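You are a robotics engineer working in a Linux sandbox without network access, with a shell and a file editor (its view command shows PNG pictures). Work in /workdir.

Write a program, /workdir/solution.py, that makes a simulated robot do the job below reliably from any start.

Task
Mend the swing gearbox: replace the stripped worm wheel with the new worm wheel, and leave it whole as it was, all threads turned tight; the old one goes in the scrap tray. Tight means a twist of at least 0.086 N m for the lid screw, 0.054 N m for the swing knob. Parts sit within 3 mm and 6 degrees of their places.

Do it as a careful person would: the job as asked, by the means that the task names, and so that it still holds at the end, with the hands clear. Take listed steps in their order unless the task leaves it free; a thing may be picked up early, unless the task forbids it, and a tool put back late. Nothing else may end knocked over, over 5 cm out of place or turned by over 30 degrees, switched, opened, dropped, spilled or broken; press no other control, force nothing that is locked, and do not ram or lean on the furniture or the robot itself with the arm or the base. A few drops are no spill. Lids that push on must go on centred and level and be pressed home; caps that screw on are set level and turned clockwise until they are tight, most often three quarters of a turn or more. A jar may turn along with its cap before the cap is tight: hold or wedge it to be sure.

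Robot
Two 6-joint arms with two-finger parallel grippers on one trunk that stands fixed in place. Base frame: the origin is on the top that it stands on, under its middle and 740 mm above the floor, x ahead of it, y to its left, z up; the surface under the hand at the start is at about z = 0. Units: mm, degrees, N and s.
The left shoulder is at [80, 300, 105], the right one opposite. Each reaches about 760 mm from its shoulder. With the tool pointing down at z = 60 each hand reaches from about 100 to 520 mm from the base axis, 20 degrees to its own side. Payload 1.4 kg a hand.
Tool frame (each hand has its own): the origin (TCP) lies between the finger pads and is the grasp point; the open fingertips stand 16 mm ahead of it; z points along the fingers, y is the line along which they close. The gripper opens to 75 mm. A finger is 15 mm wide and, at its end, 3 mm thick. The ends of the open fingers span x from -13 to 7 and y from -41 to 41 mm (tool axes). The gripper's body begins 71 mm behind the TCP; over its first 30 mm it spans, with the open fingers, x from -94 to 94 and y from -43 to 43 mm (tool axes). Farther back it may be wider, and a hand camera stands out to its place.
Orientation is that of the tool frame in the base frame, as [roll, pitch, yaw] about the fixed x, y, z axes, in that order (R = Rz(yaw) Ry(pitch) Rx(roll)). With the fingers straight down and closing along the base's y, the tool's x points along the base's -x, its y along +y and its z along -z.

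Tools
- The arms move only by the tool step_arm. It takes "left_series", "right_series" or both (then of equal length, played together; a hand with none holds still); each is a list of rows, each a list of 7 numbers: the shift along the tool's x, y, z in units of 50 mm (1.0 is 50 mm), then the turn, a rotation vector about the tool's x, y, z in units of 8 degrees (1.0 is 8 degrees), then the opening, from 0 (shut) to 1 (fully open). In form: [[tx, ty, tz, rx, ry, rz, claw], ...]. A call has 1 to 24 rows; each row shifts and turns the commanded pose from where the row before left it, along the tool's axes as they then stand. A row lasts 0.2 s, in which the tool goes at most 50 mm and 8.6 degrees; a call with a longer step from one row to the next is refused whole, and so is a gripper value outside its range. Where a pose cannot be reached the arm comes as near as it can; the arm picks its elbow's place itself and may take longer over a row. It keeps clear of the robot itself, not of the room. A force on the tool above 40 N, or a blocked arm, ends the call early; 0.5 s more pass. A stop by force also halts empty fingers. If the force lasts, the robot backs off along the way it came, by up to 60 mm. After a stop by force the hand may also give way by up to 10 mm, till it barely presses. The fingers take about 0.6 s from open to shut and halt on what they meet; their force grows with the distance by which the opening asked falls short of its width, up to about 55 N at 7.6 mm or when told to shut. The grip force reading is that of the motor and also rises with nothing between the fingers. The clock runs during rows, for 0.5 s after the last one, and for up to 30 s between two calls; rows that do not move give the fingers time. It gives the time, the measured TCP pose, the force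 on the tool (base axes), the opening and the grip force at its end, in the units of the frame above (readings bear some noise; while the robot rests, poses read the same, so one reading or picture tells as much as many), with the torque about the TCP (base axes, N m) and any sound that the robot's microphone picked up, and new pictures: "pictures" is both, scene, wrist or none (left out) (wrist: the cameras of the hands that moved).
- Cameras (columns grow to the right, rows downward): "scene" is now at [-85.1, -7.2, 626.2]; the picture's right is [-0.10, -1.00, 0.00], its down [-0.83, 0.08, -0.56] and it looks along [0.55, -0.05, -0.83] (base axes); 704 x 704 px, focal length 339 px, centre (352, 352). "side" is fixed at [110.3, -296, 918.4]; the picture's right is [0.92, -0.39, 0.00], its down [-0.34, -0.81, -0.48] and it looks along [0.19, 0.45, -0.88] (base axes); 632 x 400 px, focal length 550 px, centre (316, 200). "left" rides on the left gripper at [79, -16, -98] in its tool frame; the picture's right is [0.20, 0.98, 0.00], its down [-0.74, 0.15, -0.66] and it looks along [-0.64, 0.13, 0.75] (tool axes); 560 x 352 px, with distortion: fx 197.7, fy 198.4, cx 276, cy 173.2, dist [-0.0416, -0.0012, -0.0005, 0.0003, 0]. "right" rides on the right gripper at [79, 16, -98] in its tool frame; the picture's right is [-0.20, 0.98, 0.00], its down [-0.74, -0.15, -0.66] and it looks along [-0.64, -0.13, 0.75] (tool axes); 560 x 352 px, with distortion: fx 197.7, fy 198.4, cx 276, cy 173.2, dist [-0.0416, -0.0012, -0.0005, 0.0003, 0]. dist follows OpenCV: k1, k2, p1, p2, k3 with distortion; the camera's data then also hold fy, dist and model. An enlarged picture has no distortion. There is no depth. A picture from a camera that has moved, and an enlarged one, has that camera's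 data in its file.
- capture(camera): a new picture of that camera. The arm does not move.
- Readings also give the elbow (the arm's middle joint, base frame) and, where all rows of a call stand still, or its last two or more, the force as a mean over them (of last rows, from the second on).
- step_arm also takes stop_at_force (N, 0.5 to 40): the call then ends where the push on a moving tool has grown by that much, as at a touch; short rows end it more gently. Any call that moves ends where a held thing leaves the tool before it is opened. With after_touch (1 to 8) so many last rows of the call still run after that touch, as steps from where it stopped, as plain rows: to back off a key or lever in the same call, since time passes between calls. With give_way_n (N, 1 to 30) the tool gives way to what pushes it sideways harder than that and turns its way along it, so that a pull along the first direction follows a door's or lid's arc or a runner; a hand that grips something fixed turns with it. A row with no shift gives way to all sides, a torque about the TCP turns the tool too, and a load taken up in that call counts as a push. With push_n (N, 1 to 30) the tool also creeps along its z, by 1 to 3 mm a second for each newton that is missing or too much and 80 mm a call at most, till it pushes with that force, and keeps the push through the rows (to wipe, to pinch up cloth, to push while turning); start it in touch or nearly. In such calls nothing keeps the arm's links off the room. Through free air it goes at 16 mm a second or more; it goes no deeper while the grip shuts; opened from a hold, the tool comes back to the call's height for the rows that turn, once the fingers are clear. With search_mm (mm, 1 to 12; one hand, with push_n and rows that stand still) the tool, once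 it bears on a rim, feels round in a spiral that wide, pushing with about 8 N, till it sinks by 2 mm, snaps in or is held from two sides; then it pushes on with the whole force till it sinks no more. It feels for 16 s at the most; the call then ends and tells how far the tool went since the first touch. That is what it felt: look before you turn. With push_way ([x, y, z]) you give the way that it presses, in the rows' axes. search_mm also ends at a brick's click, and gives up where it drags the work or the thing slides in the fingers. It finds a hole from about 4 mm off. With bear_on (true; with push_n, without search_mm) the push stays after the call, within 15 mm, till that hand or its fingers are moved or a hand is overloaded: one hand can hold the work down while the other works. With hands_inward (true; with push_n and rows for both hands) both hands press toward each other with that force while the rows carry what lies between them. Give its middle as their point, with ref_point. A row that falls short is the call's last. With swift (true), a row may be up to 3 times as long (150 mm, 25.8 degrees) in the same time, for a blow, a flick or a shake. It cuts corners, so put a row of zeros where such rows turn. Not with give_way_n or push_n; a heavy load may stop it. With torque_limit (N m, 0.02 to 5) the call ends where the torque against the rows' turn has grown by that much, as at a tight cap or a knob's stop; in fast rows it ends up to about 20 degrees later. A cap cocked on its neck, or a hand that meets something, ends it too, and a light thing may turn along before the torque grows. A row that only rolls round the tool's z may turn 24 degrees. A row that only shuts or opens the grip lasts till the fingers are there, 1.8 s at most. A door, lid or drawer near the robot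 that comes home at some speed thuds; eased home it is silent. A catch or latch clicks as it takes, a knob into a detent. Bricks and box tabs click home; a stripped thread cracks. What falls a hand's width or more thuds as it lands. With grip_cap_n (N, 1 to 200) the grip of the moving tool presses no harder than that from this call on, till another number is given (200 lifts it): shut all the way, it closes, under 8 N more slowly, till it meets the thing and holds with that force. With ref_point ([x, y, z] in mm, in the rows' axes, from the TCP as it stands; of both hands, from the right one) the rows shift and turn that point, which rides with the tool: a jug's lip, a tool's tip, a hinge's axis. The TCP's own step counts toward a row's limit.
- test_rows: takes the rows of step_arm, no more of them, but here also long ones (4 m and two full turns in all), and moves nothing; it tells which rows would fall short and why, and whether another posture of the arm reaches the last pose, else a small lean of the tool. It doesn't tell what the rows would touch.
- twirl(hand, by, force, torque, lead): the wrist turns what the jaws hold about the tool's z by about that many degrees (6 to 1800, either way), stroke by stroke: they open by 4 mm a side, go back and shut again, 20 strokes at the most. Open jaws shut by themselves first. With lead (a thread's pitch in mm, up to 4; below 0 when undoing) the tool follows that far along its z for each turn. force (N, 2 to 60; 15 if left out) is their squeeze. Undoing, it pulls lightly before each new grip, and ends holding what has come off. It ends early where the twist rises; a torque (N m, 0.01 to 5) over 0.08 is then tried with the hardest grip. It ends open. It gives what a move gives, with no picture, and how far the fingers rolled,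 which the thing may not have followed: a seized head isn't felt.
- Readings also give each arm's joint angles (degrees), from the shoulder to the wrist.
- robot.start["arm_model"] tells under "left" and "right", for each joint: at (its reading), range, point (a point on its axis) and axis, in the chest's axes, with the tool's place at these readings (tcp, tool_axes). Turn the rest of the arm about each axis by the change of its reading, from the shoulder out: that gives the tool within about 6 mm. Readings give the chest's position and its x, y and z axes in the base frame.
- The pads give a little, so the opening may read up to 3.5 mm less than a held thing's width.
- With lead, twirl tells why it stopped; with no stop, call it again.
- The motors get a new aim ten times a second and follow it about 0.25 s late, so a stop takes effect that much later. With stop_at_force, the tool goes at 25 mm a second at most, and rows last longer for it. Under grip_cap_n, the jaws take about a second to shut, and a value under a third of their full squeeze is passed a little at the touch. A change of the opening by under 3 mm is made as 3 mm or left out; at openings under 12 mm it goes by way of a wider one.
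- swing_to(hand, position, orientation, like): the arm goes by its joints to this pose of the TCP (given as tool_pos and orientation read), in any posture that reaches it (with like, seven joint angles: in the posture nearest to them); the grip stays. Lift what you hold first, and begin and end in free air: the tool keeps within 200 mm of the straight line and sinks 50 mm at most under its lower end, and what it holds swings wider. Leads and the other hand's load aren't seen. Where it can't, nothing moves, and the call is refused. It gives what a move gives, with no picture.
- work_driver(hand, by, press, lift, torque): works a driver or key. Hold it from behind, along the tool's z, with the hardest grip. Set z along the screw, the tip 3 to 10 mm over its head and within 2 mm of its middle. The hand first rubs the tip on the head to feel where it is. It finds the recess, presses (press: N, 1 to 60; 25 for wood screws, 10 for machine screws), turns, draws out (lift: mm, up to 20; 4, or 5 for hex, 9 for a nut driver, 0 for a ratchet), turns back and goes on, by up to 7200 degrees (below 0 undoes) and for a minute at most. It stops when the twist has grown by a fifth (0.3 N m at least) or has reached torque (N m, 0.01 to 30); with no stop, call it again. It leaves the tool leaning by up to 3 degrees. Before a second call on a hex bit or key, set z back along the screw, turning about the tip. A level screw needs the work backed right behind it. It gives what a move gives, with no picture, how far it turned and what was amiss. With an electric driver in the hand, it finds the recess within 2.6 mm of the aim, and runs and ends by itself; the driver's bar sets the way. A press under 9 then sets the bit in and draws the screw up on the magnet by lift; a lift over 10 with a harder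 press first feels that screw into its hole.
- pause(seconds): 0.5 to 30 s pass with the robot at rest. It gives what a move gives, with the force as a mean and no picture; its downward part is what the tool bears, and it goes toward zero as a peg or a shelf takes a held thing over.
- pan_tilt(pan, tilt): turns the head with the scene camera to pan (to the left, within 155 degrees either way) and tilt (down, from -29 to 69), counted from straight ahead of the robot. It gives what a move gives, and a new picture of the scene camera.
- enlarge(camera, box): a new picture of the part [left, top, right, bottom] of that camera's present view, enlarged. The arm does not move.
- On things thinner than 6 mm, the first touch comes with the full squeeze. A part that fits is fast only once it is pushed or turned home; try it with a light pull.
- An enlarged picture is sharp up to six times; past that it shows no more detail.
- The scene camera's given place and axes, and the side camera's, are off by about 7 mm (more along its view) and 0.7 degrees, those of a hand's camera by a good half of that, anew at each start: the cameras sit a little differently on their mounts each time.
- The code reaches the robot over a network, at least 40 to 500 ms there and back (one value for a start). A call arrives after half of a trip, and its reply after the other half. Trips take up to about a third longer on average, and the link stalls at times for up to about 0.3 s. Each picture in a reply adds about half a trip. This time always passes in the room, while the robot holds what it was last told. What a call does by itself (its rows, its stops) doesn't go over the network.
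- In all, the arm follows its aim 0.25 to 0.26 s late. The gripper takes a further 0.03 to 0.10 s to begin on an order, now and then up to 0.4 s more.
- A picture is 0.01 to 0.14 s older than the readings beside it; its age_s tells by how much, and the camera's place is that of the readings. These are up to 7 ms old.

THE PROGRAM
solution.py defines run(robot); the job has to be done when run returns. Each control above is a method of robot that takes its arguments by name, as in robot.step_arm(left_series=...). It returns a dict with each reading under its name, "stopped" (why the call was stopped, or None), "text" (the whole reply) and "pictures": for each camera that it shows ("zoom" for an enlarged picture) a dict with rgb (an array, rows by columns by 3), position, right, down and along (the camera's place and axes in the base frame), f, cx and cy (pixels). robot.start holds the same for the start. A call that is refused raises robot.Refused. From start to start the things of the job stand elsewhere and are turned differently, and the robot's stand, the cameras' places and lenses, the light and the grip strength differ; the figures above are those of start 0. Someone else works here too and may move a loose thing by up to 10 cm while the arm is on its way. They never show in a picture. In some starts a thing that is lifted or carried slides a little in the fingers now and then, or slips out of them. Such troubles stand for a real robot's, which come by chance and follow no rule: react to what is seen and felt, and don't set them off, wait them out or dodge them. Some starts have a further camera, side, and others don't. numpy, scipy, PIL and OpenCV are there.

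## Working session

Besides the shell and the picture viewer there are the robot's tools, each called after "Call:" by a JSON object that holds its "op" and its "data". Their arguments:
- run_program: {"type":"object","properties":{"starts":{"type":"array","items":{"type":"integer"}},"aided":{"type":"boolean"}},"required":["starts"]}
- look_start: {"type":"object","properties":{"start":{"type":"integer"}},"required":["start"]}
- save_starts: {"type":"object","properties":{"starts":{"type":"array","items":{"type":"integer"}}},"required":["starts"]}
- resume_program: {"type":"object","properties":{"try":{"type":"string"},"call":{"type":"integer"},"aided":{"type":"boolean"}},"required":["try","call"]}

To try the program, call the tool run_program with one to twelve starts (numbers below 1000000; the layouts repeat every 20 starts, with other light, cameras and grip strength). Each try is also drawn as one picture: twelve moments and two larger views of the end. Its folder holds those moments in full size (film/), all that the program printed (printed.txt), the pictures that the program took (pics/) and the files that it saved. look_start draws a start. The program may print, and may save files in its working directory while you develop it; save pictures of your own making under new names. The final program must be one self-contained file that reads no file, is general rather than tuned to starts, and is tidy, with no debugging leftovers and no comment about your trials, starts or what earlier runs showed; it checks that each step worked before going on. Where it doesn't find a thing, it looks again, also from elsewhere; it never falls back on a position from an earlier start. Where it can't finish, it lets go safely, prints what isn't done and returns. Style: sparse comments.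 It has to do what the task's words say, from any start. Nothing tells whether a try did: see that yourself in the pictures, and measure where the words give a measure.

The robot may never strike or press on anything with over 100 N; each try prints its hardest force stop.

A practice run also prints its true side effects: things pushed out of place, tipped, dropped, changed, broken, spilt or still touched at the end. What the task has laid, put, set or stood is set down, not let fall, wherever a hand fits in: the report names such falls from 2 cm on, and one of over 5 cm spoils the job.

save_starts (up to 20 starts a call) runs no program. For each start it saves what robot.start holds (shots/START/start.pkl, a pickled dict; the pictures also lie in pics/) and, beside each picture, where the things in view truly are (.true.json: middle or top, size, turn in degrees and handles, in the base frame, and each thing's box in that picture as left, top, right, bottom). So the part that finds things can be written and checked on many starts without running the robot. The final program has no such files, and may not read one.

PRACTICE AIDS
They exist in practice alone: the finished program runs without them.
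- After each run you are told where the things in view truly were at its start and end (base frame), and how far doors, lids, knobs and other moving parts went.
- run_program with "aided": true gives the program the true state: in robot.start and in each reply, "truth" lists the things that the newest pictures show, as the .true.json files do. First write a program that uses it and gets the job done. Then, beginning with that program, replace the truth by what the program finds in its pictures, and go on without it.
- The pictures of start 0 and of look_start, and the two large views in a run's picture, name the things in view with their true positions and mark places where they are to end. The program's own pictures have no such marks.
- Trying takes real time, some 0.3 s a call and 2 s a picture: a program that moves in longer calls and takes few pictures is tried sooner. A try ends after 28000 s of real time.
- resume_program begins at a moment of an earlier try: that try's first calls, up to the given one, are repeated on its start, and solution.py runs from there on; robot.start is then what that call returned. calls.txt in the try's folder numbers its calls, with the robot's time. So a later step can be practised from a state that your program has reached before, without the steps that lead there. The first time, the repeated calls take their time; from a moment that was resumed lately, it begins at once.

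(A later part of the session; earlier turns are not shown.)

```bash
cd /workdir && cat job.py | sed -n 1,420p
```

```text
from loose import *
from devlog import err, mark  # dev

REACH = 470
ATTEMPTS = 5


class Part:
    """A thing of the job, and where it stands in the board's frame.

    half is half its size, area what it covers in a picture (mm^2), rests the tilts at which it can lie,
    grip the TCP's place on it, waists the height and width of each level at which it can be held,
    and lifts the stages in which it is drawn off the gearbox."""

    def __init__(self, name, shape, half, colour=None, area=0, rests=(0,),
                 grip=(0, 0, 0), waists=((0, 0),), force=25.0, lifts=()):
        self.name, self.shape, self.half = name, shape, vec(*half)
        self.colour, self.area, self.rests = colour, area, rests
        self.grip, self.waists, self.width, self.force = vec(*grip), waists, waists[0][1], force
        self.opening, self.lifts = min(self.width + 18, OPEN), lifts
        self.round = half[0] == half[1]
        self.pose, self.lost_at, self.seated, self.risen = None, None, False, 0.0

    def middle(self, T):
        return apply(T, self.half[2] * UP)

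    def corners(self, T, margin=0.0):
        if self.round:
            return cube(self.middle(T), 0.8 * self.half + margin * vec(1, 1, 0))
        return apply(T, cube(self.half[2] * UP, self.half + margin * vec(1, 1, 0)))

    def lose(self):
        if self.pose is not None:
            self.lost_at = self.pose[:3, 3]
        self.pose, self.seated = None, False


class Threaded(Part):
    """A part that is turned: thread pitch and length in mm, and the twist that it is tightened to."""

    def __init__(self, *looks, pitch, length, torque, **more):
        super().__init__(*looks, **more)
        self.pitch, self.length, self.torque = pitch, length, torque
        self.strokes = int(np.ceil(2 * length / pitch))
        self.misfit = False


def yaw_of(T):
    return np.degrees(np.arctan2(T[1, 0] - T[0, 1], T[0, 0] + T[1, 1]))


def tilt_of(T):
    return np.degrees(np.arccos(np.clip(T[2, 2], -1, 1)))


def lean_of(tool):
    return 180 - tilt_of(tool)


def upright(T):
    return tilt_of(T) < 7


class Cell:
    """The two hands, the head, and what is known of the things on the board."""

    def __init__(self, robot):
        self.robot, self.head = robot, Head(robot)
        self.knob = Threaded("swing knob", knob(), (11.2, 11.2, 13), "black", 520, (0, 90, 180), grip=(0, 0, 29),
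                             waists=((19, 21.8),), force=20, lifts=(8, 20), pitch=0.95, length=6.0, torque=0.11)
        self.screw = Threaded("lid screw", screw(), (8.4, 8.4, 7.8), grip=(0, 0, 20),
                              waists=((8, 15.7),), force=40, pitch=0.8, length=3.4, torque=0.15)
        self.lid = Part("lid", lid(), (52, 28, 10), "slate", 6500, grip=(-6, 0, 21),
                        waists=((10, 55.5),), force=30, lifts=(44,))
        self.old, self.new = (Part(name + " worm wheel", wheel(), (16, 16, 10.4), colour, 800, (0, 117, 180),
                                   grip=(0, 0, 27), waists=((15, 17.3), (3.9, 30)), lifts=(9, 50))
                              for name, colour in (("stripped", "brass"), ("new", "white")))
        self.tray = Part("scrap tray", tray(), (50, 37.5, 11))
        self.parts = [self.knob, self.screw, self.lid, self.old, self.new, self.tray]
        self.box = np.eye(4)
        self.hands, self.hand = {}, None
        self.held, self.grasp, self.span, self.askew = None, None, 0.0, False

    def seat(self, part):
        if part is self.lid:
            return self.box @ frame(LID_SEAT * UP, spin(90))
        if part is self.screw:
            return self.box @ frame((*POST, SCREW_SEAT + part.risen))
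        return self.box @ frame((*SPINDLE, (KNOB_SEAT if part is self.knob else WHEEL_SEAT) + part.risen))

    @property
    def closed(self):
        return self.lid.seated and self.held is not self.lid

    @property
    def carried(self):
        return self.hand.pose @ self.grasp

    def above_seat(self, part, T):
        return np.linalg.norm(gap(T, self.seat(part))[:2]) < 10

    def things(self, *but):
        """Shapes and poses of the parts that stand in known places; the screw leaves with the lid."""
        but += () if self.closed else (self.screw,)
        return [(p.shape, p.pose) for p in self.parts if p.pose is not None and p not in but]

    def obstacles(self, *but):
        return bench().among(self.things(*but) + [(housing(), self.box)])

    # Looking

    def lookouts(self):
        """Pictures of the whole board, each with its way to zoom: from the head, then from either hand."""
        if self.held is None:
            self.rest()
        yield self.head.overview(), self.head.zoom
        for side, y in (("left", 110), ("right", -110)):
            if self.held is None or side == self.hand.side:
                self.use(side)
                p = vec(-10, y, 190)
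                self.travel(down(p, self.hand.bearing(p)))
                self.sight()
                yield self.hand.picture(), self.hand.close_up

    def spot_tray(self, view):
        T, share = footprint(view, "red", self.tray.half)
        log('spot tray', pr(T), share, err(self.tray, T))
        self.tray.pose = T if share > 0.25 else None
        return share > 0.25

    def spot(self, part):
        """Find a loose thing, wherever and however it lies."""
        part.lose()
        for view, zoom in self.lookouts():
            if self.spot_tray(view) if part is self.tray else self.spot_part(part, view, zoom):
                return
        raise Trouble("the %s isn't in sight" % part.name)

    def spot_part(self, part, view, zoom):
        known, found = self.obstacles(), [(0.55, None, None)]
        for p, doubt in patches(view, part, part.lost_at, known):
            near = zoom(cube(p, part.half + 25))
            score, T = locate(near, balance(view.image), part, p, known.among([(ground(), np.eye(4))]))
            log('spot', part.name, p, float(doubt), float(score), pr(T), tilt_of(T), err(part, T))
            keep(near, part.shape, T, 'spot ' + part.name)  # dev
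            found.append((score - doubt, T, near))
            if score - doubt > 0.9:
                break
        _, T, near = max(found, key=lambda f: f[0])
        if T is None:
            return False
        seat = part.middle(self.seat(part))
        if part.round and tilt_of(T) < 15 and np.linalg.norm(near.on_plane(near.project(part.middle(T)), seat[2]) - seat) < 4:
            T, part.seated = self.seat(part), True
        elif upright(T):
            T = frame(T[:3, 3], spin(yaw_of(T)))
            T[2, 3] = next((z for z in (BOARD_TOP, 0) if abs(T[2, 3] - z) < 3), T[2, 3])
        part.pose = T
        return True

    def sight(self):
        """Measure the hand's true pose; a leaning hand may not have the board in view."""
        hand = self.hand
        view = hand.picture()
        before = hand.pose  # dev
        seen = hand.fix(view, self.things()) or hand.fix(view, self.things(), wide=True)
        log('  fix', hand.share, gap(hand.pose, before)[:3], pr(hand.pose))
        if not seen and lean_of(hand.pose) < 12:
            raise Trouble("the %s hand's camera doesn't recognise the board" % hand.side)

    def find(self, part, T, reach):
        """Pose of an upright part near T, and the share of its outline that shows there."""
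        view = self.hand.close_up(part.corners(T, reach + 2))
        view.covers += self.things(part)
        step = 3.5 * np.linalg.norm(view.pose[:3, 3] - T[:3, 3]) / view.f[0]
        T = slide(view, part.shape, [T], reach, step)[0]
        T, share, _ = fit(view, part.shape, T, (1.5, 1.5, 0.3, 0.3, 0.3, 0.1 if part.round else 2))
        log('  find', part.name, pr(T), share, err(part, T))
        keep(view, part.shape, T, part.name)  # dev
        return T, share

    def look(self, part, reach=3.0):
        """Measure where a standing thing is, with the hand's camera."""
        if part.seated:
            return self.look_at_box()
        T, share = self.find(part, part.pose, reach)
        if share < 0.42:
            part.lose()
            raise Trouble("the %s isn't where it was" % part.name)
        part.pose = T

    def screw_rise(self, T):
        """How far the screw stands above T, by the size of its head in the picture; infinite if it has tipped."""
        view, shape = self.hand.close_up(self.screw.corners(raised(T, 2), 7)), self.screw.shape
        view.covers = []
        starts = slide(view, shape, [raised(T, dz) for dz in (-3, 0, 3, 6)], 5, 0.4)
        S, share, _ = max((fit(view, shape, S, (3, 3, 3, 1.5, 1.5, 0.1)) for S in starts), key=lambda f: f[1])
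        log('  screw', gap(S, T)[:3], share, err(self.screw, S))
        keep(view, shape, S, 'screw')  # dev
        return S[2, 3] - T[2, 3] if share > 0.55 else np.inf

    def screw_hangs(self):
        """Whether the screw sits right in the held lid: it may rise only from the start of its thread."""
        T = self.carried @ frame((POST[1], 0, 20.2))
        return self.screw_rise(raised(T, max(0, SCREW_SEAT + self.screw.length - T[2, 3]))) < 2

    def shows_seated(self, part):
        self.sight()
        seat = self.seat(part)
        if part is self.screw:
            return self.screw_rise(seat) < 1.8
        T, share = self.find(part, seat, 5)
        log('  seated', part.name, gap(T, seat)[:3], share)
        return share > 0.42 and np.linalg.norm(gap(T, seat)[:3]) < 3 and (part is not self.lid or self.shows_seated(self.screw))

    def box_view(self):
        view = self.hand.close_up(cube(40 * UP, (30, 54, 12)))
        view.covers += self.things(self.lid)
        return (view, self.lid.shape, self.seat(self.lid)) if self.closed else (view, housing(), self.box)

    def look_at_box(self):
        """The gearbox has some play in its frame."""
        view, shape, T = self.box_view()
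        S, share, _ = fit(view, shape, T, (0.8, 0.8, 0.2, 0.2, 0.2, 0.7), reach=8)
        log('  boxpose', share, pr(S), err(self.lid, S) if shape is self.lid.shape else '')
        keep(view, shape, S, 'boxpose')  # dev
        if share > 0.45:
            S = S @ inv(T) @ self.box
            self.box = frame(S[:3, 3] * (1, 1, 0), spin(yaw_of(S)))
            for part in self.parts:
                if part.seated and part is not self.held:
                    part.pose = self.seat(part)

    def box_rests(self, lift):
        """Whether the gearbox stayed in its frame while the held part rose by lift."""
        view, shape, T = self.box_view()

        def match(T):
            starts = (T, slide(view, shape, [T], 2, 0.4)[0])
            fits = [fit(view, shape, S, (0.7, 0.7, 0.2, 0.2, 0.2, 0.6)) for S in starts]
            return max(share - 0.1 * max(0, np.linalg.norm(gap(S, T)[:3]) - 1) for S, share, _ in fits)
        log('  rests', lift, match(T), match(raised(T, lift)), err('housing'))
        keep(view, shape, T, 'rests')  # dev
        return match(T) > (0.52 if self.held is self.lid else max(0.5, match(raised(T, lift)) - 0.05))

    def holds(self):
        self.hand.settle()
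        return bool(self.hand.load) and abs(self.hand.width - self.span) < 2.5

    def check_grasp(self):
        """See how the held part sits in the fingers."""
        hand, part = self.hand, self.held
        if not self.holds():
            raise Trouble("the %s has left the fingers" % part.name)
        if self.askew:
            return
        T = self.carried
        view = hand.close_up(part.corners(T, 5))
        view.covers = view.covers[:1]
        fits, spread = [], (1, 1, 0.7, *((1.5, 1.5, 0.1) if part.round else (0.3, 2, 0.5)))
        for pitch in (0, -4, 4):
            slips = [frame(dz * UP, rot(vec(0, np.radians(pitch), 0))) for dz in (0, 2, 4)]
            for S in slide(view, part.shape, [hand.pose @ slip @ self.grasp for slip in slips], 4, 0.4)[:2 if pitch else 3]:
                S, share, _ = fit(view, part.shape, S, spread)
                change = gap(S, T)
                fits.append((share - 0.015 * np.linalg.norm(change[:3]) - 0.6 * np.linalg.norm(change[3:]), S))
        share, S = max(fits, key=lambda f: f[0])
        G = inv(hand.pose) @ S
        log('  grasp', part.name, float(share), gap(G, self.grasp)[:3], np.degrees(gap(G, self.grasp)[3:]), G[:3, 3], err(part, S))
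        keep(view, part.shape, S, 'held ' + part.name)  # dev
        if share > 0.45:
            self.set_grasp(G)
            hand.off_centre = float(np.clip(G[1, 3], -1.2, 1.2))

    # Moving

    def stretch(self, side, *poses):
        far = [np.linalg.norm(T[:2, 3] - self.hands[side].base[:2]) for T in poses]
        return max(max(far), 570 - min(far))

    def hand_for(self, *poses, liked="right"):
        return min(self.hands, key=lambda side: max(self.stretch(side, *poses), 410) - (side == liked))

    def rest(self):
        hand = self.hand
        if hand is not None:
            out = 1 if hand.side == "left" else -1
            goal = inv(hand.board) @ down((200, 365 * out, 115), 25 * out)
            if np.linalg.norm(gap(goal, hand.pose)[:3]) > 20:
                self.travel(goal)

    def use(self, side):
        if self.hand is not self.hands[side]:
            self.rest()
        hand = self.hand = self.hands[side]
        for p in ((-20, 150, 140), (-50, 110, 160), (20, 180, 130), (-30, 60, 170)):
            if hand.ready:
                return
            p = vec(*p) * (1, 1 if side == "left" else -1, 1)
            hand.go(raised(hand.pose, max(0, p[2] - hand.pose[2, 3])), down(p, hand.bearing(p)))
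            hand.ready = hand.calibrate() and hand.fix(hand.picture(), self.things(), wide=True)
            log('ready', side, hand.ready, pr(hand.pose), getattr(hand, 'share', None))
        if not hand.ready:
            raise Trouble("the %s hand's camera doesn't recognise the board" % side)

    def travel(self, goal, opening=None):
        """Go to goal over everything that stands on the board."""
        hand, start = self.hand, self.hand.pose
        hand.lag = hand.usual_lag
        X = np.vstack([gripper_points(OPEN)] + [apply(G, shape.skin) for shape, G in hand.load])
        hang = -min((X @ T[2, :3]).min() for T in (start, goal))
        top = hang + max([SPINDLE_TOP + 5] + [p.pose[2, 3] + 2 * p.half[2] for p in self.parts if p.pose is not None]) + 8
        if start[2, 3] < top - 2:
            hand.go(raised(start, top - start[2, 3]), step=12)
        hand.go(*[raised(goal, top - goal[2, 3])] * int(goal[2, 3] < top - 2), goal, opening=opening)

    def align(self, goal, tolerance, rise=10.0):
        hand = self.hand
        for n in range(7):
            hand.stroke(goal, rise)
            self.sight()
            miss = gap(goal, hand.pose)
            log('  align', miss[:3], np.degrees(miss[3:]))
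            if np.linalg.norm(miss[:2]) < tolerance * (1 + n / 6) and abs(miss[2]) < 2:
                return

    def awkward(self, goal, opening, room):
        """How badly a tool pose suits the arm and the room around it."""
        X = apply(goal, gripper_points(opening))
        tight = max(0, 7 - room.distance(X).min()) + 3 * max(0, 2.5 - ground().distance(X).min())
        return tight + self.hand.strain(goal) + self.hand.strain(raised(goal, 35))

    # Gripping

    def grip_pose(self, part, yaw, T=None):
        T = part.pose if T is None else T
        return down(apply(T, part.grip), yaw) @ frame((0, -self.hand.off_centre, 0))

    def best_yaw(self, part, T):
        if not part.round:
            return yaw_of(T) + 180 * (self.hand.side == "left")
        mid, room = self.hand.bearing(T[:3, 3]), self.obstacles(part)
        return mid + min(np.arange(-90, 91, 15),
                         key=lambda roll: self.awkward(self.grip_pose(part, mid + roll, T), part.opening, room) + abs(roll) / 90)

    def take(self, part, yaw=None):
        """Grip a standing part."""
        hand = self.hand
        yaw = self.best_yaw(part, part.pose) if yaw is None else yaw
        self.travel(raised(self.grip_pose(part, yaw), 32), part.opening)
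        hand.anchor()
        self.sight()
        self.look(part, 8)
        for n in range(5):
            if not part.round:
                yaw += wrap(2 * (yaw_of(part.pose) - yaw)) / 2
            hand.stroke(raised(self.grip_pose(part, yaw), 0 if n else 6), 15 if n else 10)
            self.sight()
            if n == 0 and not part.seated:
                self.look(part)
            miss = gap(self.grip_pose(part, yaw), hand.pose)
            log('  take', miss[:3], np.degrees(miss[3:]))
            if n and np.linalg.norm(miss[:2]) < 1.0 + 0.3 * n and abs(miss[2]) < 1.6:
                break
        self.clasp(part)

    def slanted_grips(self, part):
        """Tool poses and widths for a grip on a tilted part, each with a cost for what is left to right."""
        for height, width in part.waists:
            for a in range(0, 360, 15) if part.round else [180 * (self.hand.side == "left")]:
                for pitch in range(-175, 180, 5):
                    G = down((part.grip[0], 0, height), a, pitch)
                    tool = part.pose @ G
                    if lean_of(tool) > 45 or abs(tool[2, 1]) > (0.2 if part.round else 0.6):
                        continue
                    for depth in (6, 3.5):
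                        S = G @ frame((1.5, 0, depth - 16))
                        scrape = max(0, 0.5 - part.shape.distance(apply(S, gripper_points(width + 6))).min())
                        yield part.pose @ S, width, abs(pitch) / 8 + lean_of(tool) / 20 + 5 * abs(tool[2, 1]) + 2 * scrape - depth / 2

    def pick_up(self, part):
        """Grip a part that lies tilted."""
        hand, room, best = self.hand, self.obstacles(part), (np.inf, None, 0)
        for goal, width, cost in sorted(self.slanted_grips(part), key=lambda grip: grip[2]):
            if cost < best[0]:
                best = min(best, (cost + self.awkward(goal, width + 16, room), goal, width), key=lambda grip: grip[0])
        _, goal, width = best
        log('  pick up', best[0], pr(goal), width, lean_of(goal))
        self.travel(raised(goal, 50), width + 16)
        hand.anchor()
        self.sight()
        self.align(raised(goal, 18), 1.5)
        hand.sink(goal)
        self.sight()
        if abs(goal[2, 3] - hand.pose[2, 3]) > 1.5:
            hand.sink(raised(goal, np.clip(goal[2, 3] - hand.pose[2, 3], -3, 3)))
        log('  picked', gap(goal, hand.pose)[:3])
        self.clasp(part, width=width)

    def clasp(self, part, force=None, width=None):
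        """Shut the fingers on a part; a width is given for a slanted grip."""
        hand, self.askew, width = self.hand, width is not None, width or part.width
        hand.shut(force or part.force)
        log('  clasp', part.name, hand.width, hand.reply[hand.side + '_finger_force'], pr(hand.pose))
        if abs(hand.width - width) > 2.5 + self.askew:
            hand.release(width + 18)
            if not part.seated:
                part.lose()
            raise Trouble("the grip missed the " + part.name)
        T = inv(hand.pose) @ part.pose
        R = rot((0, np.arctan2(-T[0, 2], -T[2, 2]), 0)) @ FLIP @ spin(180 * (not part.round and T[0, 0] > 0))
        self.held, self.span, part.pose = part, hand.width, None
        self.set_grasp(frame((T[0, 3], hand.off_centre, T[2, 3]), R))

    def set_grasp(self, G):
        self.grasp = G
        self.hand.load = [(self.held.shape, G)]

    def let_go(self):
        part, T = self.held, self.carried
```

```bash
cd /workdir && cat job.py | sed -n 420,814p
```

```text
        part, T = self.held, self.carried
        part.pose, self.held = self.seat(part) if part.seated else frame(T[:3, 3], spin(yaw_of(T))), None
        self.hand.release(self.span + 18)

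    def bare_board(self):
        """Cells of the board, and whether one of the cameras sees them bare."""
        bare = False
        for view in (self.head.overview(), self.hand.picture()):
            X, rgb = top_view(view, BOARD_TOP, (-72, 163), (-246, 247), 2.0)
            bare |= shades(rgb)["wood"]
        return X, cv2.morphologyEx(bare.astype(np.uint8), cv2.MORPH_CLOSE, np.ones((3, 3))) > 0

    def free_spot(self, *parts, near=(0, 0)):
        """A pose on the board for the last of the parts, in easy reach, that leaves room for the others."""
        hand, (X, bare), spots = self.hand, self.bare_board(), []
        middles = X[8:-8:4, 8:-8:4].reshape(-1, 3)
        for part in parts:
            taken = self.obstacles(*parts).among(spots).distance(X + 5 * UP) < 0
            clear = [2 * cv2.distanceTransform(m.astype(np.uint8), cv2.DIST_L2, 5) for m in (~taken, bare & ~taken)]
            half = part.half * (1, 1, 0)
            foot = np.column_stack([grid(1, 0.2), np.zeros(121)]) * half * (0.8 if part.round else 1)
            rolls = (0,) if part.round else (-30, 0, 30, 60)
            poses = [frame(p, spin(hand.bearing(p) + 180 * (hand.side == "left") + roll)) for p in middles for roll in rolls]
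            points = np.array([apply(T, foot)[:, :2] for T in poses])
            cells = np.clip(np.rint((points - X[0, 0, :2]) / 2).astype(int), 0, np.array(bare.shape) - 1)
            known, seen = (c[cells[..., 0], cells[..., 1]].min(1) for c in clear)
            outside = np.maximum(np.abs(points - (45, 10)) - (108, 220), 0).max((1, 2))
            middle = points.mean(1)
            reach = np.linalg.norm(middle - hand.base[:2], axis=1)
            cost = (2 * np.maximum(0, 34 - known) + np.maximum(0, 28 - seen) + 3 * outside
                    + np.maximum(0, np.abs(reach - 290) - 60) / 3 + np.linalg.norm(middle - near, axis=1) / 15)
            k = cost.argmin()
            log('free spot', part.name, pr(poses[k]), cost[k], known[k], seen[k], reach[k])
            spots.append((part.shape, poses[k]))
        return spots[-1][1]

    def landing(self, T):
        """The most upright pose in which the hand can set the held part down at T."""
        part, room, options = self.held, self.obstacles(), []
        rolls = np.arange(-90, 91, 15)
        for roll in rolls if part.round else [0]:
            yaw = self.hand.bearing(T[:3, 3]) + roll if part.round else yaw_of(T)
            for tilt in range(-175, 180, 5) if self.askew else [0]:
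                R = spin(yaw) @ rot(vec(0, np.radians(tilt), 0))
                S = frame(T[:3, 3] - (*R[:2, 2] * part.half[2], (part.shape.skin @ R[2]).min() * (tilt != 0)), R)
                goal = S @ inv(self.grasp)
                if lean_of(goal) < 50:
                    options.append((self.awkward(goal, self.span + 18, room) + abs(tilt) / 6 + abs(roll) / 90, S))
        log('  landing', min(o[0] for o in options), tilt_of(min(options, key=lambda option: option[0])[1]))
        return min(options, key=lambda option: option[0])[1]

    def put(self, T):
        """Set the held part down at T."""
        hand, part, T = self.hand, self.held, self.landing(T)
        self.travel(raised(T @ inv(self.grasp), 25))
        hand.anchor()
        self.sight()
        self.check_grasp()
        goal = T @ inv(self.grasp)
        hand.stroke(raised(goal, 5), 10)
        self.sight()
        hand.sink(raised(hand.pose, goal[2, 3] - hand.pose[2, 3] - 3.5))
        log('  put', pr(self.carried))
        self.let_go()
        part.pose[2, 3] = T[2, 3]
        hand.go(raised(hand.pose, 32), step=10)
        if self.askew:
            return self.spot(part)
        self.sight()
        self.look(part, 5)

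    def fetch(self, part, goal, liked="right"):
        """Get a part into a hand that also reaches goal. One that lies tilted or far off is first stood elsewhere."""
        for _ in range(12):
            if self.held is part and part.seated:
                self.draw_out()
            if self.held is part:
                if self.stretch(self.hand.side, goal) < REACH and (part is self.old or not self.askew):
                    return
                self.put(self.free_spot(part, near=goal[:2, 3]))
            if part.pose is None:
                self.spot(part)
            side = self.hand_for(part.pose, goal, liked=liked)
            self.use(side if self.stretch(side, part.pose, goal) < REACH else self.hand_for(part.pose))
            (self.take if upright(part.pose) else self.pick_up)(part)
            part.seated |= part is self.lid and self.above_seat(part, self.carried)
        raise Trouble("the %s doesn't stand up" % part.name)

    def park(self, part, *later):
        """Stand a part that has come off on the board, leaving room for later ones."""
        if part.pose is None or not upright(part.pose):
            self.fetch(part, self.box)
            self.put(self.free_spot(*later, part))

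    def draw_out(self):
        """Lift the held part straight out of its seat, and see that the gearbox stays behind."""
        hand, start = self.hand, self.hand.pose
        for dz in self.held.lifts:
            hand.lift(raised(start, dz))
            self.sight()
            if not self.box_rests(hand.pose[2, 3] - start[2, 3]):
                if self.held is self.lid:
                    self.return_box()
                else:
                    hand.go(raised(start, -2), step=2)
                raise Trouble("the %s doesn't come off the gearbox" % self.held.name)
        self.held.seated = False

    def return_box(self):
        """Lower the gearbox into its frame; hanging from the lid's screw, its foot swings toward that end."""
        self.box, ahead = np.eye(4), frame((0, 2.4, 0))
        self.check_grasp()
        self.align(ahead @ self.over_seat(90, 62), 0.6)
        self.hand.sink(ahead @ self.over_seat(90, 41), 2)
        self.hand.sink(self.over_seat(90, LID_SEAT - 3), 2)
        self.lid.seated = True
        log('  returned', pr(self.carried), err(self.lid, self.carried, True))

    def over_seat(self, yaw, z):
        """Tool pose that has the held part over its seat, with its foot at height z."""
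        return frame((*self.seat(self.held)[:2, 3], z), spin(yaw)) @ inv(self.grasp)

    def thread_on(self, yaw, depth, tolerance):
        """Lower the held part over the spindle, so far past its tip."""
        hand = self.hand
        self.travel(self.over_seat(yaw, SPINDLE_TOP + 20))
        hand.anchor()
        for aside in ((0, 0), (0, 0), (1.3, 0), (-1.3, 0), (0, 1.2), (0, -1.2)):
            self.sight()
            self.look_at_box()
            self.check_grasp()
            aside = frame((*aside, 0))
            self.align(self.over_seat(yaw, SPINDLE_TOP + 4) @ aside, tolerance)
            hand.sink(self.over_seat(yaw, SPINDLE_TOP - depth - 2) @ aside, 2)
            log('  thread on', pr(self.carried), err(self.held, self.carried))
            if self.carried[2, 3] < SPINDLE_TOP - depth + 2:
                self.held.seated = True
                return
            hand.go(self.over_seat(yaw, SPINDLE_TOP + 20), step=4)
        raise Trouble("the %s doesn't go over the spindle" % self.held.name)

    # Threads

    def turn(self, by, dz=0.0, **options):
        """Turn the held part about its upright axis."""
        hand, C = self.hand, frame(self.carried[:3, 3] * (1, 1, 0))
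        T, n = hand.pose, int(np.ceil(abs(by) / 7.6))
        return hand.follow([C @ frame(dz * t * UP, spin(by * t)) @ inv(C) @ T for t in np.arange(1, n + 1) / n], **options)

    def grip_thread(self, part, roll, force=None):
        """Take a new grip on a part that sits on its thread, with the wrist rolled so far."""
        yaw = self.hand.bearing(self.seat(part)[:3, 3]) + roll
        if self.held is not part:
            return self.take(part, yaw)
        self.let_go()
        goal = self.grip_pose(part, yaw)
        self.hand.go(raised(goal, 8))
        self.hand.stroke(goal, 6)
        self.clasp(part, force)

    def loosen(self, part):
        """Undo a thread, bearing down a little: lifted and put back, it would catch again at its very start,
        where it comes free only after a turn inward."""
        self.use(self.hand_for(self.box))
        strokes = int(np.ceil(2 * (part.length - part.risen) / part.pitch)) + 1
        if part.risen == part.length:
            self.grip_thread(part, -30)
            self.turn(-50, -1)
            self.turn(160, -0.7)
            strokes = 4
        for _ in range(strokes):
            self.grip_thread(part, -90, 32)
            self.turn(180, -0.7)
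            part.risen = min(part.risen + part.pitch / 2, part.length)
            log('  undo', _, pr(self.carried), self.hand.reply[self.hand.side + '_ft_torque'])
        part.misfit = False

    def tighten(self, part):
        """Turn a thread home by half turns, till the twist rises twice in a row."""
        if self.held is not part:
            self.use(self.hand_for(self.box, liked=self.hand.side))
        hand, firm = self.hand, 0
        for n in range(part.strokes + 10):
            if n or self.held is not part:
                self.grip_thread(part, 90, part.force + 4 * max(0, n - part.strokes - 1))
            stopped = self.turn(-180, -part.pitch / 2 - 0.5, torque_limit=part.torque)
            turned = hand.bearing(self.carried[:3, 3]) + 90 - hand.split(hand.pose)[3]
            part.risen = max(0.0, part.risen - part.pitch * turned / 360)
            log('  tighten', n, stopped, turned, part.risen, pr(self.carried), hand.reply[hand.side + '_ft_torque'], err(part, self.seat(part), True))
            firm = firm + 1 if stopped and (not firm or turned < 70) else int(stopped)
            if firm == 2:
                break
        self.let_go()
        hand.go(raised(hand.pose, 25), step=8)
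        self.sight()
        self.look_at_box()
        part.misfit = firm < 2 or part.risen > 1.5 or not self.shows_seated(part)
        if part.misfit:
            raise Trouble("the %s doesn't screw home" % part.name)

    def unscrew_knob(self):
        self.loosen(self.knob)
        self.draw_out()

    def unscrew_lid(self):
        self.loosen(self.screw)
        self.let_go()
        self.take(self.lid)
        self.draw_out()

    # The job's steps; each may be called again after a mishap

    def survey(self):
        self.head.find_board()
        self.hands = self.hands or {side: Hand(self.robot, side, self.head.board) for side in ("right", "left")}
        for part in (self.knob, self.screw, self.lid, self.old):
            part.pose, part.seated = self.seat(part), True
        for part in (self.tray, self.new):
            self.spot(part)

    def knob_off(self):
        if self.knob.seated:
            self.unscrew_knob()
        self.park(self.knob, self.lid)

    def lid_off(self):
        if self.lid.seated:
            self.unscrew_lid()
        self.park(self.lid)

    def scrapped(self):
        old, tray = self.old, self.tray
        if self.held is old or old.pose is None:
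            return False
        inside = np.abs(apply(inv(tray.pose), old.middle(old.pose)))
        return (inside < tray.half * (1, 1, 2) - (8, 8, -2)).all()

    def old_out(self):
        old, tray = self.old, self.tray
        if tray.pose is None:
            self.spot(tray)
        if old.pose is None and self.held is not old:
            self.spot(tray)
            self.spot(old)
        if not self.scrapped():
            self.fetch(old, tray.pose, self.hand.side)
            self.travel(raised(self.landing(raised(tray.pose, 4)), 54) @ inv(self.grasp))
            self.sight()
            if not self.spot_tray(self.hand.picture()):
                self.spot(tray)
            self.fetch(old, tray.pose)
            self.put(raised(tray.pose, 4))
        if not self.scrapped():
            raise Trouble("the stripped worm wheel isn't in the tray")

    def new_in(self):
        new = self.new
        if new.pose is None and self.held is not new:
            self.spot(new)
        if new.seated:
            return
        self.fetch(new, self.box, self.hand.side)
        hand, yaw = self.hand, self.best_yaw(new, raised(self.seat(new), 45))
        self.thread_on(yaw, 7, 0.9)
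        hand.sink(self.over_seat(yaw, WHEEL_SEAT - 5))
        log('  home', pr(self.carried), err(new, self.carried))
        self.let_go()
        hand.go(raised(hand.pose, 40), step=8)
        self.sight()
        self.look_at_box()
        if not self.shows_seated(new):
            new.lose()
            raise Trouble("the new worm wheel isn't down on its seat")

    def right_screw(self):
        """Set the lid down and nudge its tipped screw from two sides, so that it drops back."""
        hand, lid = self.hand, self.lid
        self.put(self.free_spot(lid))
        p = apply(lid.pose, (POST[1], 0, 44))
        for roll in (-45, 45):
            goal = down(p, hand.bearing(p) + roll)
            self.travel(raised(goal, 25), 62)
            self.sight()
            self.align(goal, 1.5)
            for opening in (*np.linspace(58, 20, 8), 20, 20, 62, 62):
                hand.send([hand.command], opening)
        hand.go(raised(hand.pose, 25))

    def set_lid(self):
        """Lower the lid over the spindle; its screw, which is pushed up if it misses, must find the post."""
        lid = self.lid
        self.fetch(lid, self.box)
        hand, yaw = self.hand, yaw_of(self.seat(lid))
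        for _ in range(4):
            self.travel(self.over_seat(yaw, 84))
            hand.anchor()
            self.sight()
            self.look_at_box()
            self.check_grasp()
            if not self.screw_hangs():
                self.right_screw()
                raise Trouble("the screw had tipped in the lid")
            self.align(self.over_seat(yaw, 56), 1.3)
            self.check_grasp()
            self.align(self.over_seat(yaw, 46), 0.5)
            for z in (39, 36, LID_SEAT - 4):
                hand.sink(self.over_seat(yaw, z), 2)
                lid.seated = self.carried[2, 3] < LID_SEAT + 4.5
                self.sight()
                self.check_grasp()
                log('  lid', pr(self.carried), err(lid, self.carried))
                if not self.screw_hangs():
                    break
            else:
                if lid.seated:
                    return self.let_go()
            self.draw_out()
        raise Trouble("the lid doesn't go home")

    def lid_on(self):
        if self.screw.misfit:
            self.unscrew_lid()
        if not self.lid.seated:
            self.set_lid()
        self.tighten(self.screw)

    def knob_on(self):
        knob = self.knob
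        if knob.misfit:
            self.unscrew_knob()
        if not knob.seated:
            self.fetch(knob, self.box)
            self.thread_on(self.hand.bearing(self.seat(knob)[:3, 3]) + 90, 5.5, 0.6)
        self.tighten(knob)

    def recover(self):
        """Get clear after a mishap, and see what has become of a part that left the fingers."""
        hand, part = self.hand, self.held
        if hand is None:
            return
        lost = part is not None and part is not self.screw and not self.holds()
        if lost or part is not None and part.seated:
            self.let_go()
        hand.anchor()
        hand.go(raised(hand.pose, np.clip(130 - hand.pose[2, 3], 0, 25)), step=8)
        if lost:
            near = self.above_seat(part, part.pose)
            part.lose()
            if near and self.shows_seated(part):
                part.pose, part.seated = self.seat(part), True

    def attempt(self, step):
        for n in range(ATTEMPTS):
            try:
                if n:
                    self.recover()
                return step()
            except (Trouble, self.robot.Refused) as trouble:
                log('TROUBLE', step.__name__, trouble)
                mark('trouble', self)  # dev
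                print("Mishap:", trouble)
        raise Trouble("no way on after %d attempts" % ATTEMPTS)

    def withdraw(self):
        """Set down what is held, if need be straight below, and take the hand away."""
        try:
            self.recover()
            if self.held is not None:
                self.put(self.free_spot(self.held))
        except (Trouble, self.robot.Refused):
            if self.held is not None:
                self.hand.lower(self.carried[2, 3] + 5)
                self.let_go()
        self.rest()


def run(robot):
    cell = Cell(robot)
    steps = [(cell.survey, "find the things"), (cell.knob_off, "take the knob off"), (cell.lid_off, "take the lid off"),
             (cell.old_out, "put the stripped wheel in the tray"), (cell.new_in, "fit the new wheel"),
             (cell.lid_on, "screw the lid on"), (cell.knob_on, "screw the knob on"), (cell.rest, "take the hand away")]
    robot.cell = cell  # dev
    try:
        while steps:
            mark(steps[0][0].__name__, cell)  # dev
            cell.attempt(steps[0][0])
            steps.pop(0)
        print("The gearbox is mended.")
    except Exception as failure:
        log('FAILED', repr(failure), __import__('traceback').format_exc())
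        print("Stopped: %s. Not done: %s." % (failure, ", ".join(words for _, words in steps)))
        try:
            cell.withdraw()
        except Exception as failure:
            print("The hand could not withdraw:", failure)
```

```bash
cd /workdir && cat loose.py survey.py
```

```text
from survey import *


def likeness(rgb, colour):
    """From -1 to 1, how much each pixel of a balanced picture looks like a colour."""
    def ramp(v, no, yes):
        return np.clip((v - no) / (yes - no), 0, 1)
    r, g, b = np.moveaxis(rgb + 1.0, -1, 0)
    g, b = g / r, b / r
    neutral = ramp(b, 0.68, 0.82) * ramp(g - b, 0.2, 0.12) * ramp(g, 1.11, 1.07)
    if colour == "white":
        like = neutral * (1 + ramp(r, 130, 240)) * ramp(r, 50, 100)
    elif colour == "black":
        like = ramp(r, 85, 58) * (1.4 + 0.6 * neutral) * ramp(g, 0.5, 0.65) * ramp(r, 2, 6)
    elif colour == "slate":
        like = ramp(g, 1.13, 1.09) * ramp(g, 0.6, 0.7) * ramp(r, 150, 120) * (1 + ramp(b - g, -0.01, 0.04) * ramp(r, 50, 70))
    else:
        like = ramp(g, 0.6, 0.68) * (1.2 * ramp(b, 0.54, 0.49) + 0.8 * ramp(r + 400 * b, 390, 340)) * ramp(b, 0.7, 0.6)
    return (like - 1).astype(np.float32)


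def patches(view, part, last, known):
    """Places where a picture shows a patch of the part's colour and size, best first, and how unlikely each is."""
    step, radius = 2.0, np.sqrt(part.area / np.pi)
    X, rgb = top_view(view, BOARD_TOP + part.half[2], *AREA, step)
    r = np.hypot(*np.ogrid[-50:51, -50:51]) * step
    disc, ring = r < 0.9 * radius, (r > 1.3 * radius) & (r < 1.3 * radius + 8)
    score = cv2.filter2D(np.maximum(likeness(rgb, part.colour), 0), -1, disc / disc.sum() - 0.8 * ring / ring.sum())
    off_board = (np.abs(X[..., :2] - (45, 0)) - (135, 265)).max(2)
    doubt = np.clip(off_board / 120, 0, 0.3) + 0.15 * (known.distance(X) < 4)
    if last is not None:
        doubt += np.clip(np.linalg.norm(X[..., :2] - last[:2], axis=2) / 700 - 0.07, 0, 0.25)
    score, found = np.where(score > 0.12, score - doubt, -1), []
    while len(found) < 5 and score.max() > 0:
        k = np.unravel_index(score.argmax(), score.shape)
        found.append((X[k], doubt[k]))
        score[np.linalg.norm(X - X[k], axis=2) < 1.4 * radius] = -1
    return found


def facing(view, p, reach, step):
    """A square of points round p that faces the camera."""
    ray = unit(p - view.pose[:3, 3])
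    right = unit(np.cross(view.pose[:3, 1], ray))
    n = int(reach / step)
    g = np.arange(-n, n + 1) * step
    return p + g[None, :, None] * right + g[:, None, None] * np.cross(ray, right)


def attitudes(part, level):
    """Rotations in which a part may lie, on level ground or not, each with a bonus for the likelier ones."""
    if not part.round:
        tilts = [(0, 0)] if level else [(a, b) for a in range(-32, 33, 8) for b in range(-16, 17, 8)]
        return [(spin(yaw) @ rot(np.radians([a, b, 0])), 0.02 * (a == b == 0)) for yaw in range(0, 360, 10) for a, b in tilts]
    tilts = part.rests if level else sorted({*range(0, 181, 12), *part.rests})
    return [(spin(yaw) @ rot(vec(0, np.radians(tilt), 0)), 0.04 * (tilt in part.rests) + 0.05 * (tilt == 0))
            for tilt in tilts for yaw in np.linspace(0, 360, 1 + int(30 * np.sin(np.radians(tilt))), endpoint=False)]


def is_level(room, p, reach):
    around = grid(reach, reach / 6)
    around = p[:2] + around[np.linalg.norm(around, axis=1) <= reach]
    filled = [room.distance(np.column_stack([around, np.full(len(around), z)])) < 0 for z in (6, BOARD_TOP + 6)]
    return filled[0].all() == filled[0].any() and not filled[1].any()


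def settle(part, R, eye, p, room):
    """Pose on the ray from eye through p at which a part, turned by R, comes to lie on something."""
    middle = R @ (part.half[2] * UP)
    skin = part.shape.skin @ R.T - middle
    places = eye + (p - eye) * ((np.arange(6, 85, 0.7) - eye[2]) / (p - eye)[2])[:, None]
    overlap = np.clip(0.3 - room.distance(places[:, None] + skin), 0, 2).sum(1)
    return frame(places[(places[:, 2] + overlap).argmin()] - middle, R)


def templates(part, T, eye, points):
    """The part's outline and its bore at T, as masks over a square of points."""
    o, n = apply(inv(T), eye), len(points)
    rays = apply(inv(T), points.reshape(-1, 3)) - o
    hole = np.zeros(n * n, bool)
    for centre, r, side in part.shape.bores:
        if (o - centre)[2] * side > 0:
            hole |= np.linalg.norm(o + rays * (centre - o)[2] / rays[:, 2:] - centre, axis=1) < r
    return [m.reshape(n, n).astype(np.float32) for m in (part.shape.hides(o, o + 2 * rays), hole)]


def locate(view, gains, part, p, room):
    """How well a part matches the picture near p, however it lies, and its pose."""
    eye, size = view.pose[:3, 3], np.linalg.norm(part.half)
    step = size / 22
    wide, narrow = facing(view, p, 1.35 * size + 14, step), facing(view, p, 1.1 * size, step)
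    rgb = view.sample(cv2.GaussianBlur(view.image, (0, 0), 1.0), view.project(wide)) * gains
    body = likeness(rgb, part.colour)
    shown = np.median(rgb[..., 0][body > 0.3]) if (body > 0.3).any() else 100.0
    dark = np.clip(2.5 * (0.9 - rgb[..., 0] / shown), 0, 1).astype(np.float32)
    n, rough, fine = len(narrow), [], []
    for R, bonus in attitudes(part, is_level(room, p, part.half[0] + 6)):
        inside, hole = templates(part, frame(p - R @ (part.half[2] * UP), R), eye, narrow)
        ring, rim = (cv2.dilate(m, np.ones((5, 5))) - m for m in (inside, hole))
        score = cv2.matchTemplate(body, inside - hole - 0.5 * ring, cv2.TM_CCORR) * step ** 2 / part.area + bonus
        if hole.any():
            weight = 0.3 * min(1, hole.sum() * step ** 2 / 25)
            score += weight * (cv2.matchTemplate(dark, hole / hole.sum() - rim / rim.sum(), cv2.TM_CCORR) - 0.2)
        i, j = np.unravel_index(score.argmax(), score.shape)
        rough.append((score[i, j], R, wide[i + n // 2, j + n // 2]))
    for score, R, q in sorted(rough, key=lambda f: -f[0])[:30]:
        spread = (1.5, 1.5, 1.5, 3, 3, 0.1) if part.round else (5, 5, 5, 4, 4, 4)
        T, share, _ = fit(view, part.shape, settle(part, R, eye, q, room), spread, reach=6 if part.round else 14)
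        amount = visible_edges(view, part.shape, T)[0][:, 12].sum() / part.shape.rows[:, 12].sum()
        fine.append((score + amount * (share - 0.4), T))
    score, T = max(fine, key=lambda f: f[0])
    return score, settle(part, T[:3, :3], eye, apply(T, part.half[2] * UP), room) if part.round else T
from arm import *

AREA = (-190, 240), (-380, 380)


def balance(rgb):
    """Gains that undo a camera's brightness and colour cast, judged by the board's wood."""
    r, g, b = np.moveaxis(rgb + 1.0, -1, 0)
    wood = (b < 0.75 * r) & (g > 0.66 * r) & (g < 0.92 * r) & (r > 60)
    if wood.sum() < 100:
        return np.ones(3)
    return vec(200, 160, 110) / np.median(rgb[wood & (r >= np.percentile(r[wood], 25))], 0)


def shades(rgb):
    """Masks of the large coloured surfaces in a balanced picture."""
    r, g, b = np.moveaxis(rgb + 1.0, -1, 0)
    g, b = g / r, b / r
    return {"wood": (np.abs(g - 0.8) < 0.11) & (b < 0.75) & (r > 55),
            "table": (g > 1.09) & (b > 0.97) & (b < g + 0.02) & (r > 50),
            "red": (g < 0.58) & (b < 0.58) & (b > 0.72 * g) & (r > 55)}


def top_view(view, z, x, y, step):
    """The picture laid out on a level plane, and the places of its cells."""
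    X = np.stack(np.meshgrid(np.arange(*x, step), np.arange(*y, step), [z], indexing="ij"), -1)[:, :, 0]
    rgb = view.sample(view.image, view.project(X))
    return X, rgb * balance(rgb)


def outline(X, mask):
    """Middle, size and yaw of the largest patch, with its longer side as y."""
    n, labels, stats, _ = cv2.connectedComponentsWithStats(mask.astype(np.uint8))
    if n < 2:
        return None
    middle, size, yaw = cv2.minAreaRect(X[labels == 1 + stats[1:, 4].argmax()][:, :2].astype(np.float32))
    return vec(*middle), sorted(size), wrap(2 * (yaw + 90 * (size[0] > size[1]))) / 2


def board_in(view):
    """Rough pose of the board in a picture from the head."""
    X, rgb = top_view(view, BOARD_TOP, (50, 620), (-550, 550), 2.5)
    patch = outline(X, cv2.morphologyEx(shades(rgb)["wood"].astype(np.uint8), cv2.MORPH_OPEN, np.ones((3, 3))))
    if patch is None or not 200 < patch[1][0] < 290:
        return None
    T = frame((*patch[0], 0), spin(patch[2])) @ frame((-45, 0, 0))
    T = slide(view, landmarks(), [T], max(12, (520 - patch[1][1]) / 2), 3)[0]
    return fit(view, landmarks(), T, (8, 8, 8, 0.7, 0.7, 2))[0]


def footprint(view, colour, half):
    """Pose of a coloured box that stands on the board, and the share of it that shows."""
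    step, layers = 2.0, []
    for z in (BOARD_TOP + 2 * half[2] - 2, BOARD_TOP):
        X, rgb = top_view(view, z, *AREA, step)
        shade = shades(rgb)
        layers.append(1.0 * shade[colour] - (shade["wood"] | shade["table"]))
    evidence = np.where(layers[0] > 0, layers[1] > 0, layers[0])
    cells, found = grid(80, step)[:, ::-1], []
    for yaw in range(-90, 90, 3):
        out = (np.abs(cells @ spin(yaw)[:2, :2]) - half[:2]).max(1).reshape(81, 81)
        inner = np.clip(0.5 - out / step, 0, 1)
        score = cv2.filter2D(evidence, -1, 2 * inner - (out < 12), borderType=cv2.BORDER_CONSTANT)
        i, j = np.unravel_index(score.argmax(), score.shape)
        share = (np.pad(evidence, 40)[i:i + 81, j:j + 81] * inner).sum() / inner.sum()
        found.append((score[i, j], frame(X[i, j], spin(yaw)), share))
    return max(found, key=lambda f: f[0])[1:]


class Head:
    """The scene camera, placed in the board's frame by what it sees of the board."""

    def __init__(self, robot):
        self.robot, self.board, self.wide = robot, None, None

    def find_board(self):
        pictures = self.robot.start["pictures"]
        for pan, tilt in ((0, 56), (-15, 60), (15, 60), (0, 45)):
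            if self.fix(View(pictures["scene"])):
                return
            pictures = self.robot.pan_tilt(pan=pan, tilt=tilt)["pictures"]
        raise Trouble("the board isn't in sight")

    def fix(self, wide):
        T = board_in(wide)
        if T is None:
            return False
        wide.pose = inv(T) @ wide.told
        self.wide = wide
        view = self.zoom(cube((45, 0, 12), (130, 260, 0)))
        S, share, _ = fit(view, bench(), np.eye(4), (3, 3, 3, 0.5, 0.5, 0.5))
        log('board', share)
        wide.pose = inv(S) @ wide.pose
        R = spin(np.degrees(rotvec(wide.told[:3, :3] @ wide.pose[:3, :3].T)[2]))
        self.board = frame((wide.told[:3, 3] - R @ wide.pose[:3, 3]) * [1, 1, 0], R)
        return share > 0.55

    def overview(self):
        return self.zoom(cube((25, 0, 12), (200, 370, 0)))

    def zoom(self, X):
        view = View(self.robot.enlarge(camera="scene", box=zoom_box(self.wide, X))["pictures"]["zoom"])
        view.pose = self.wide.pose @ inv(self.wide.told) @ view.told
        return view
```

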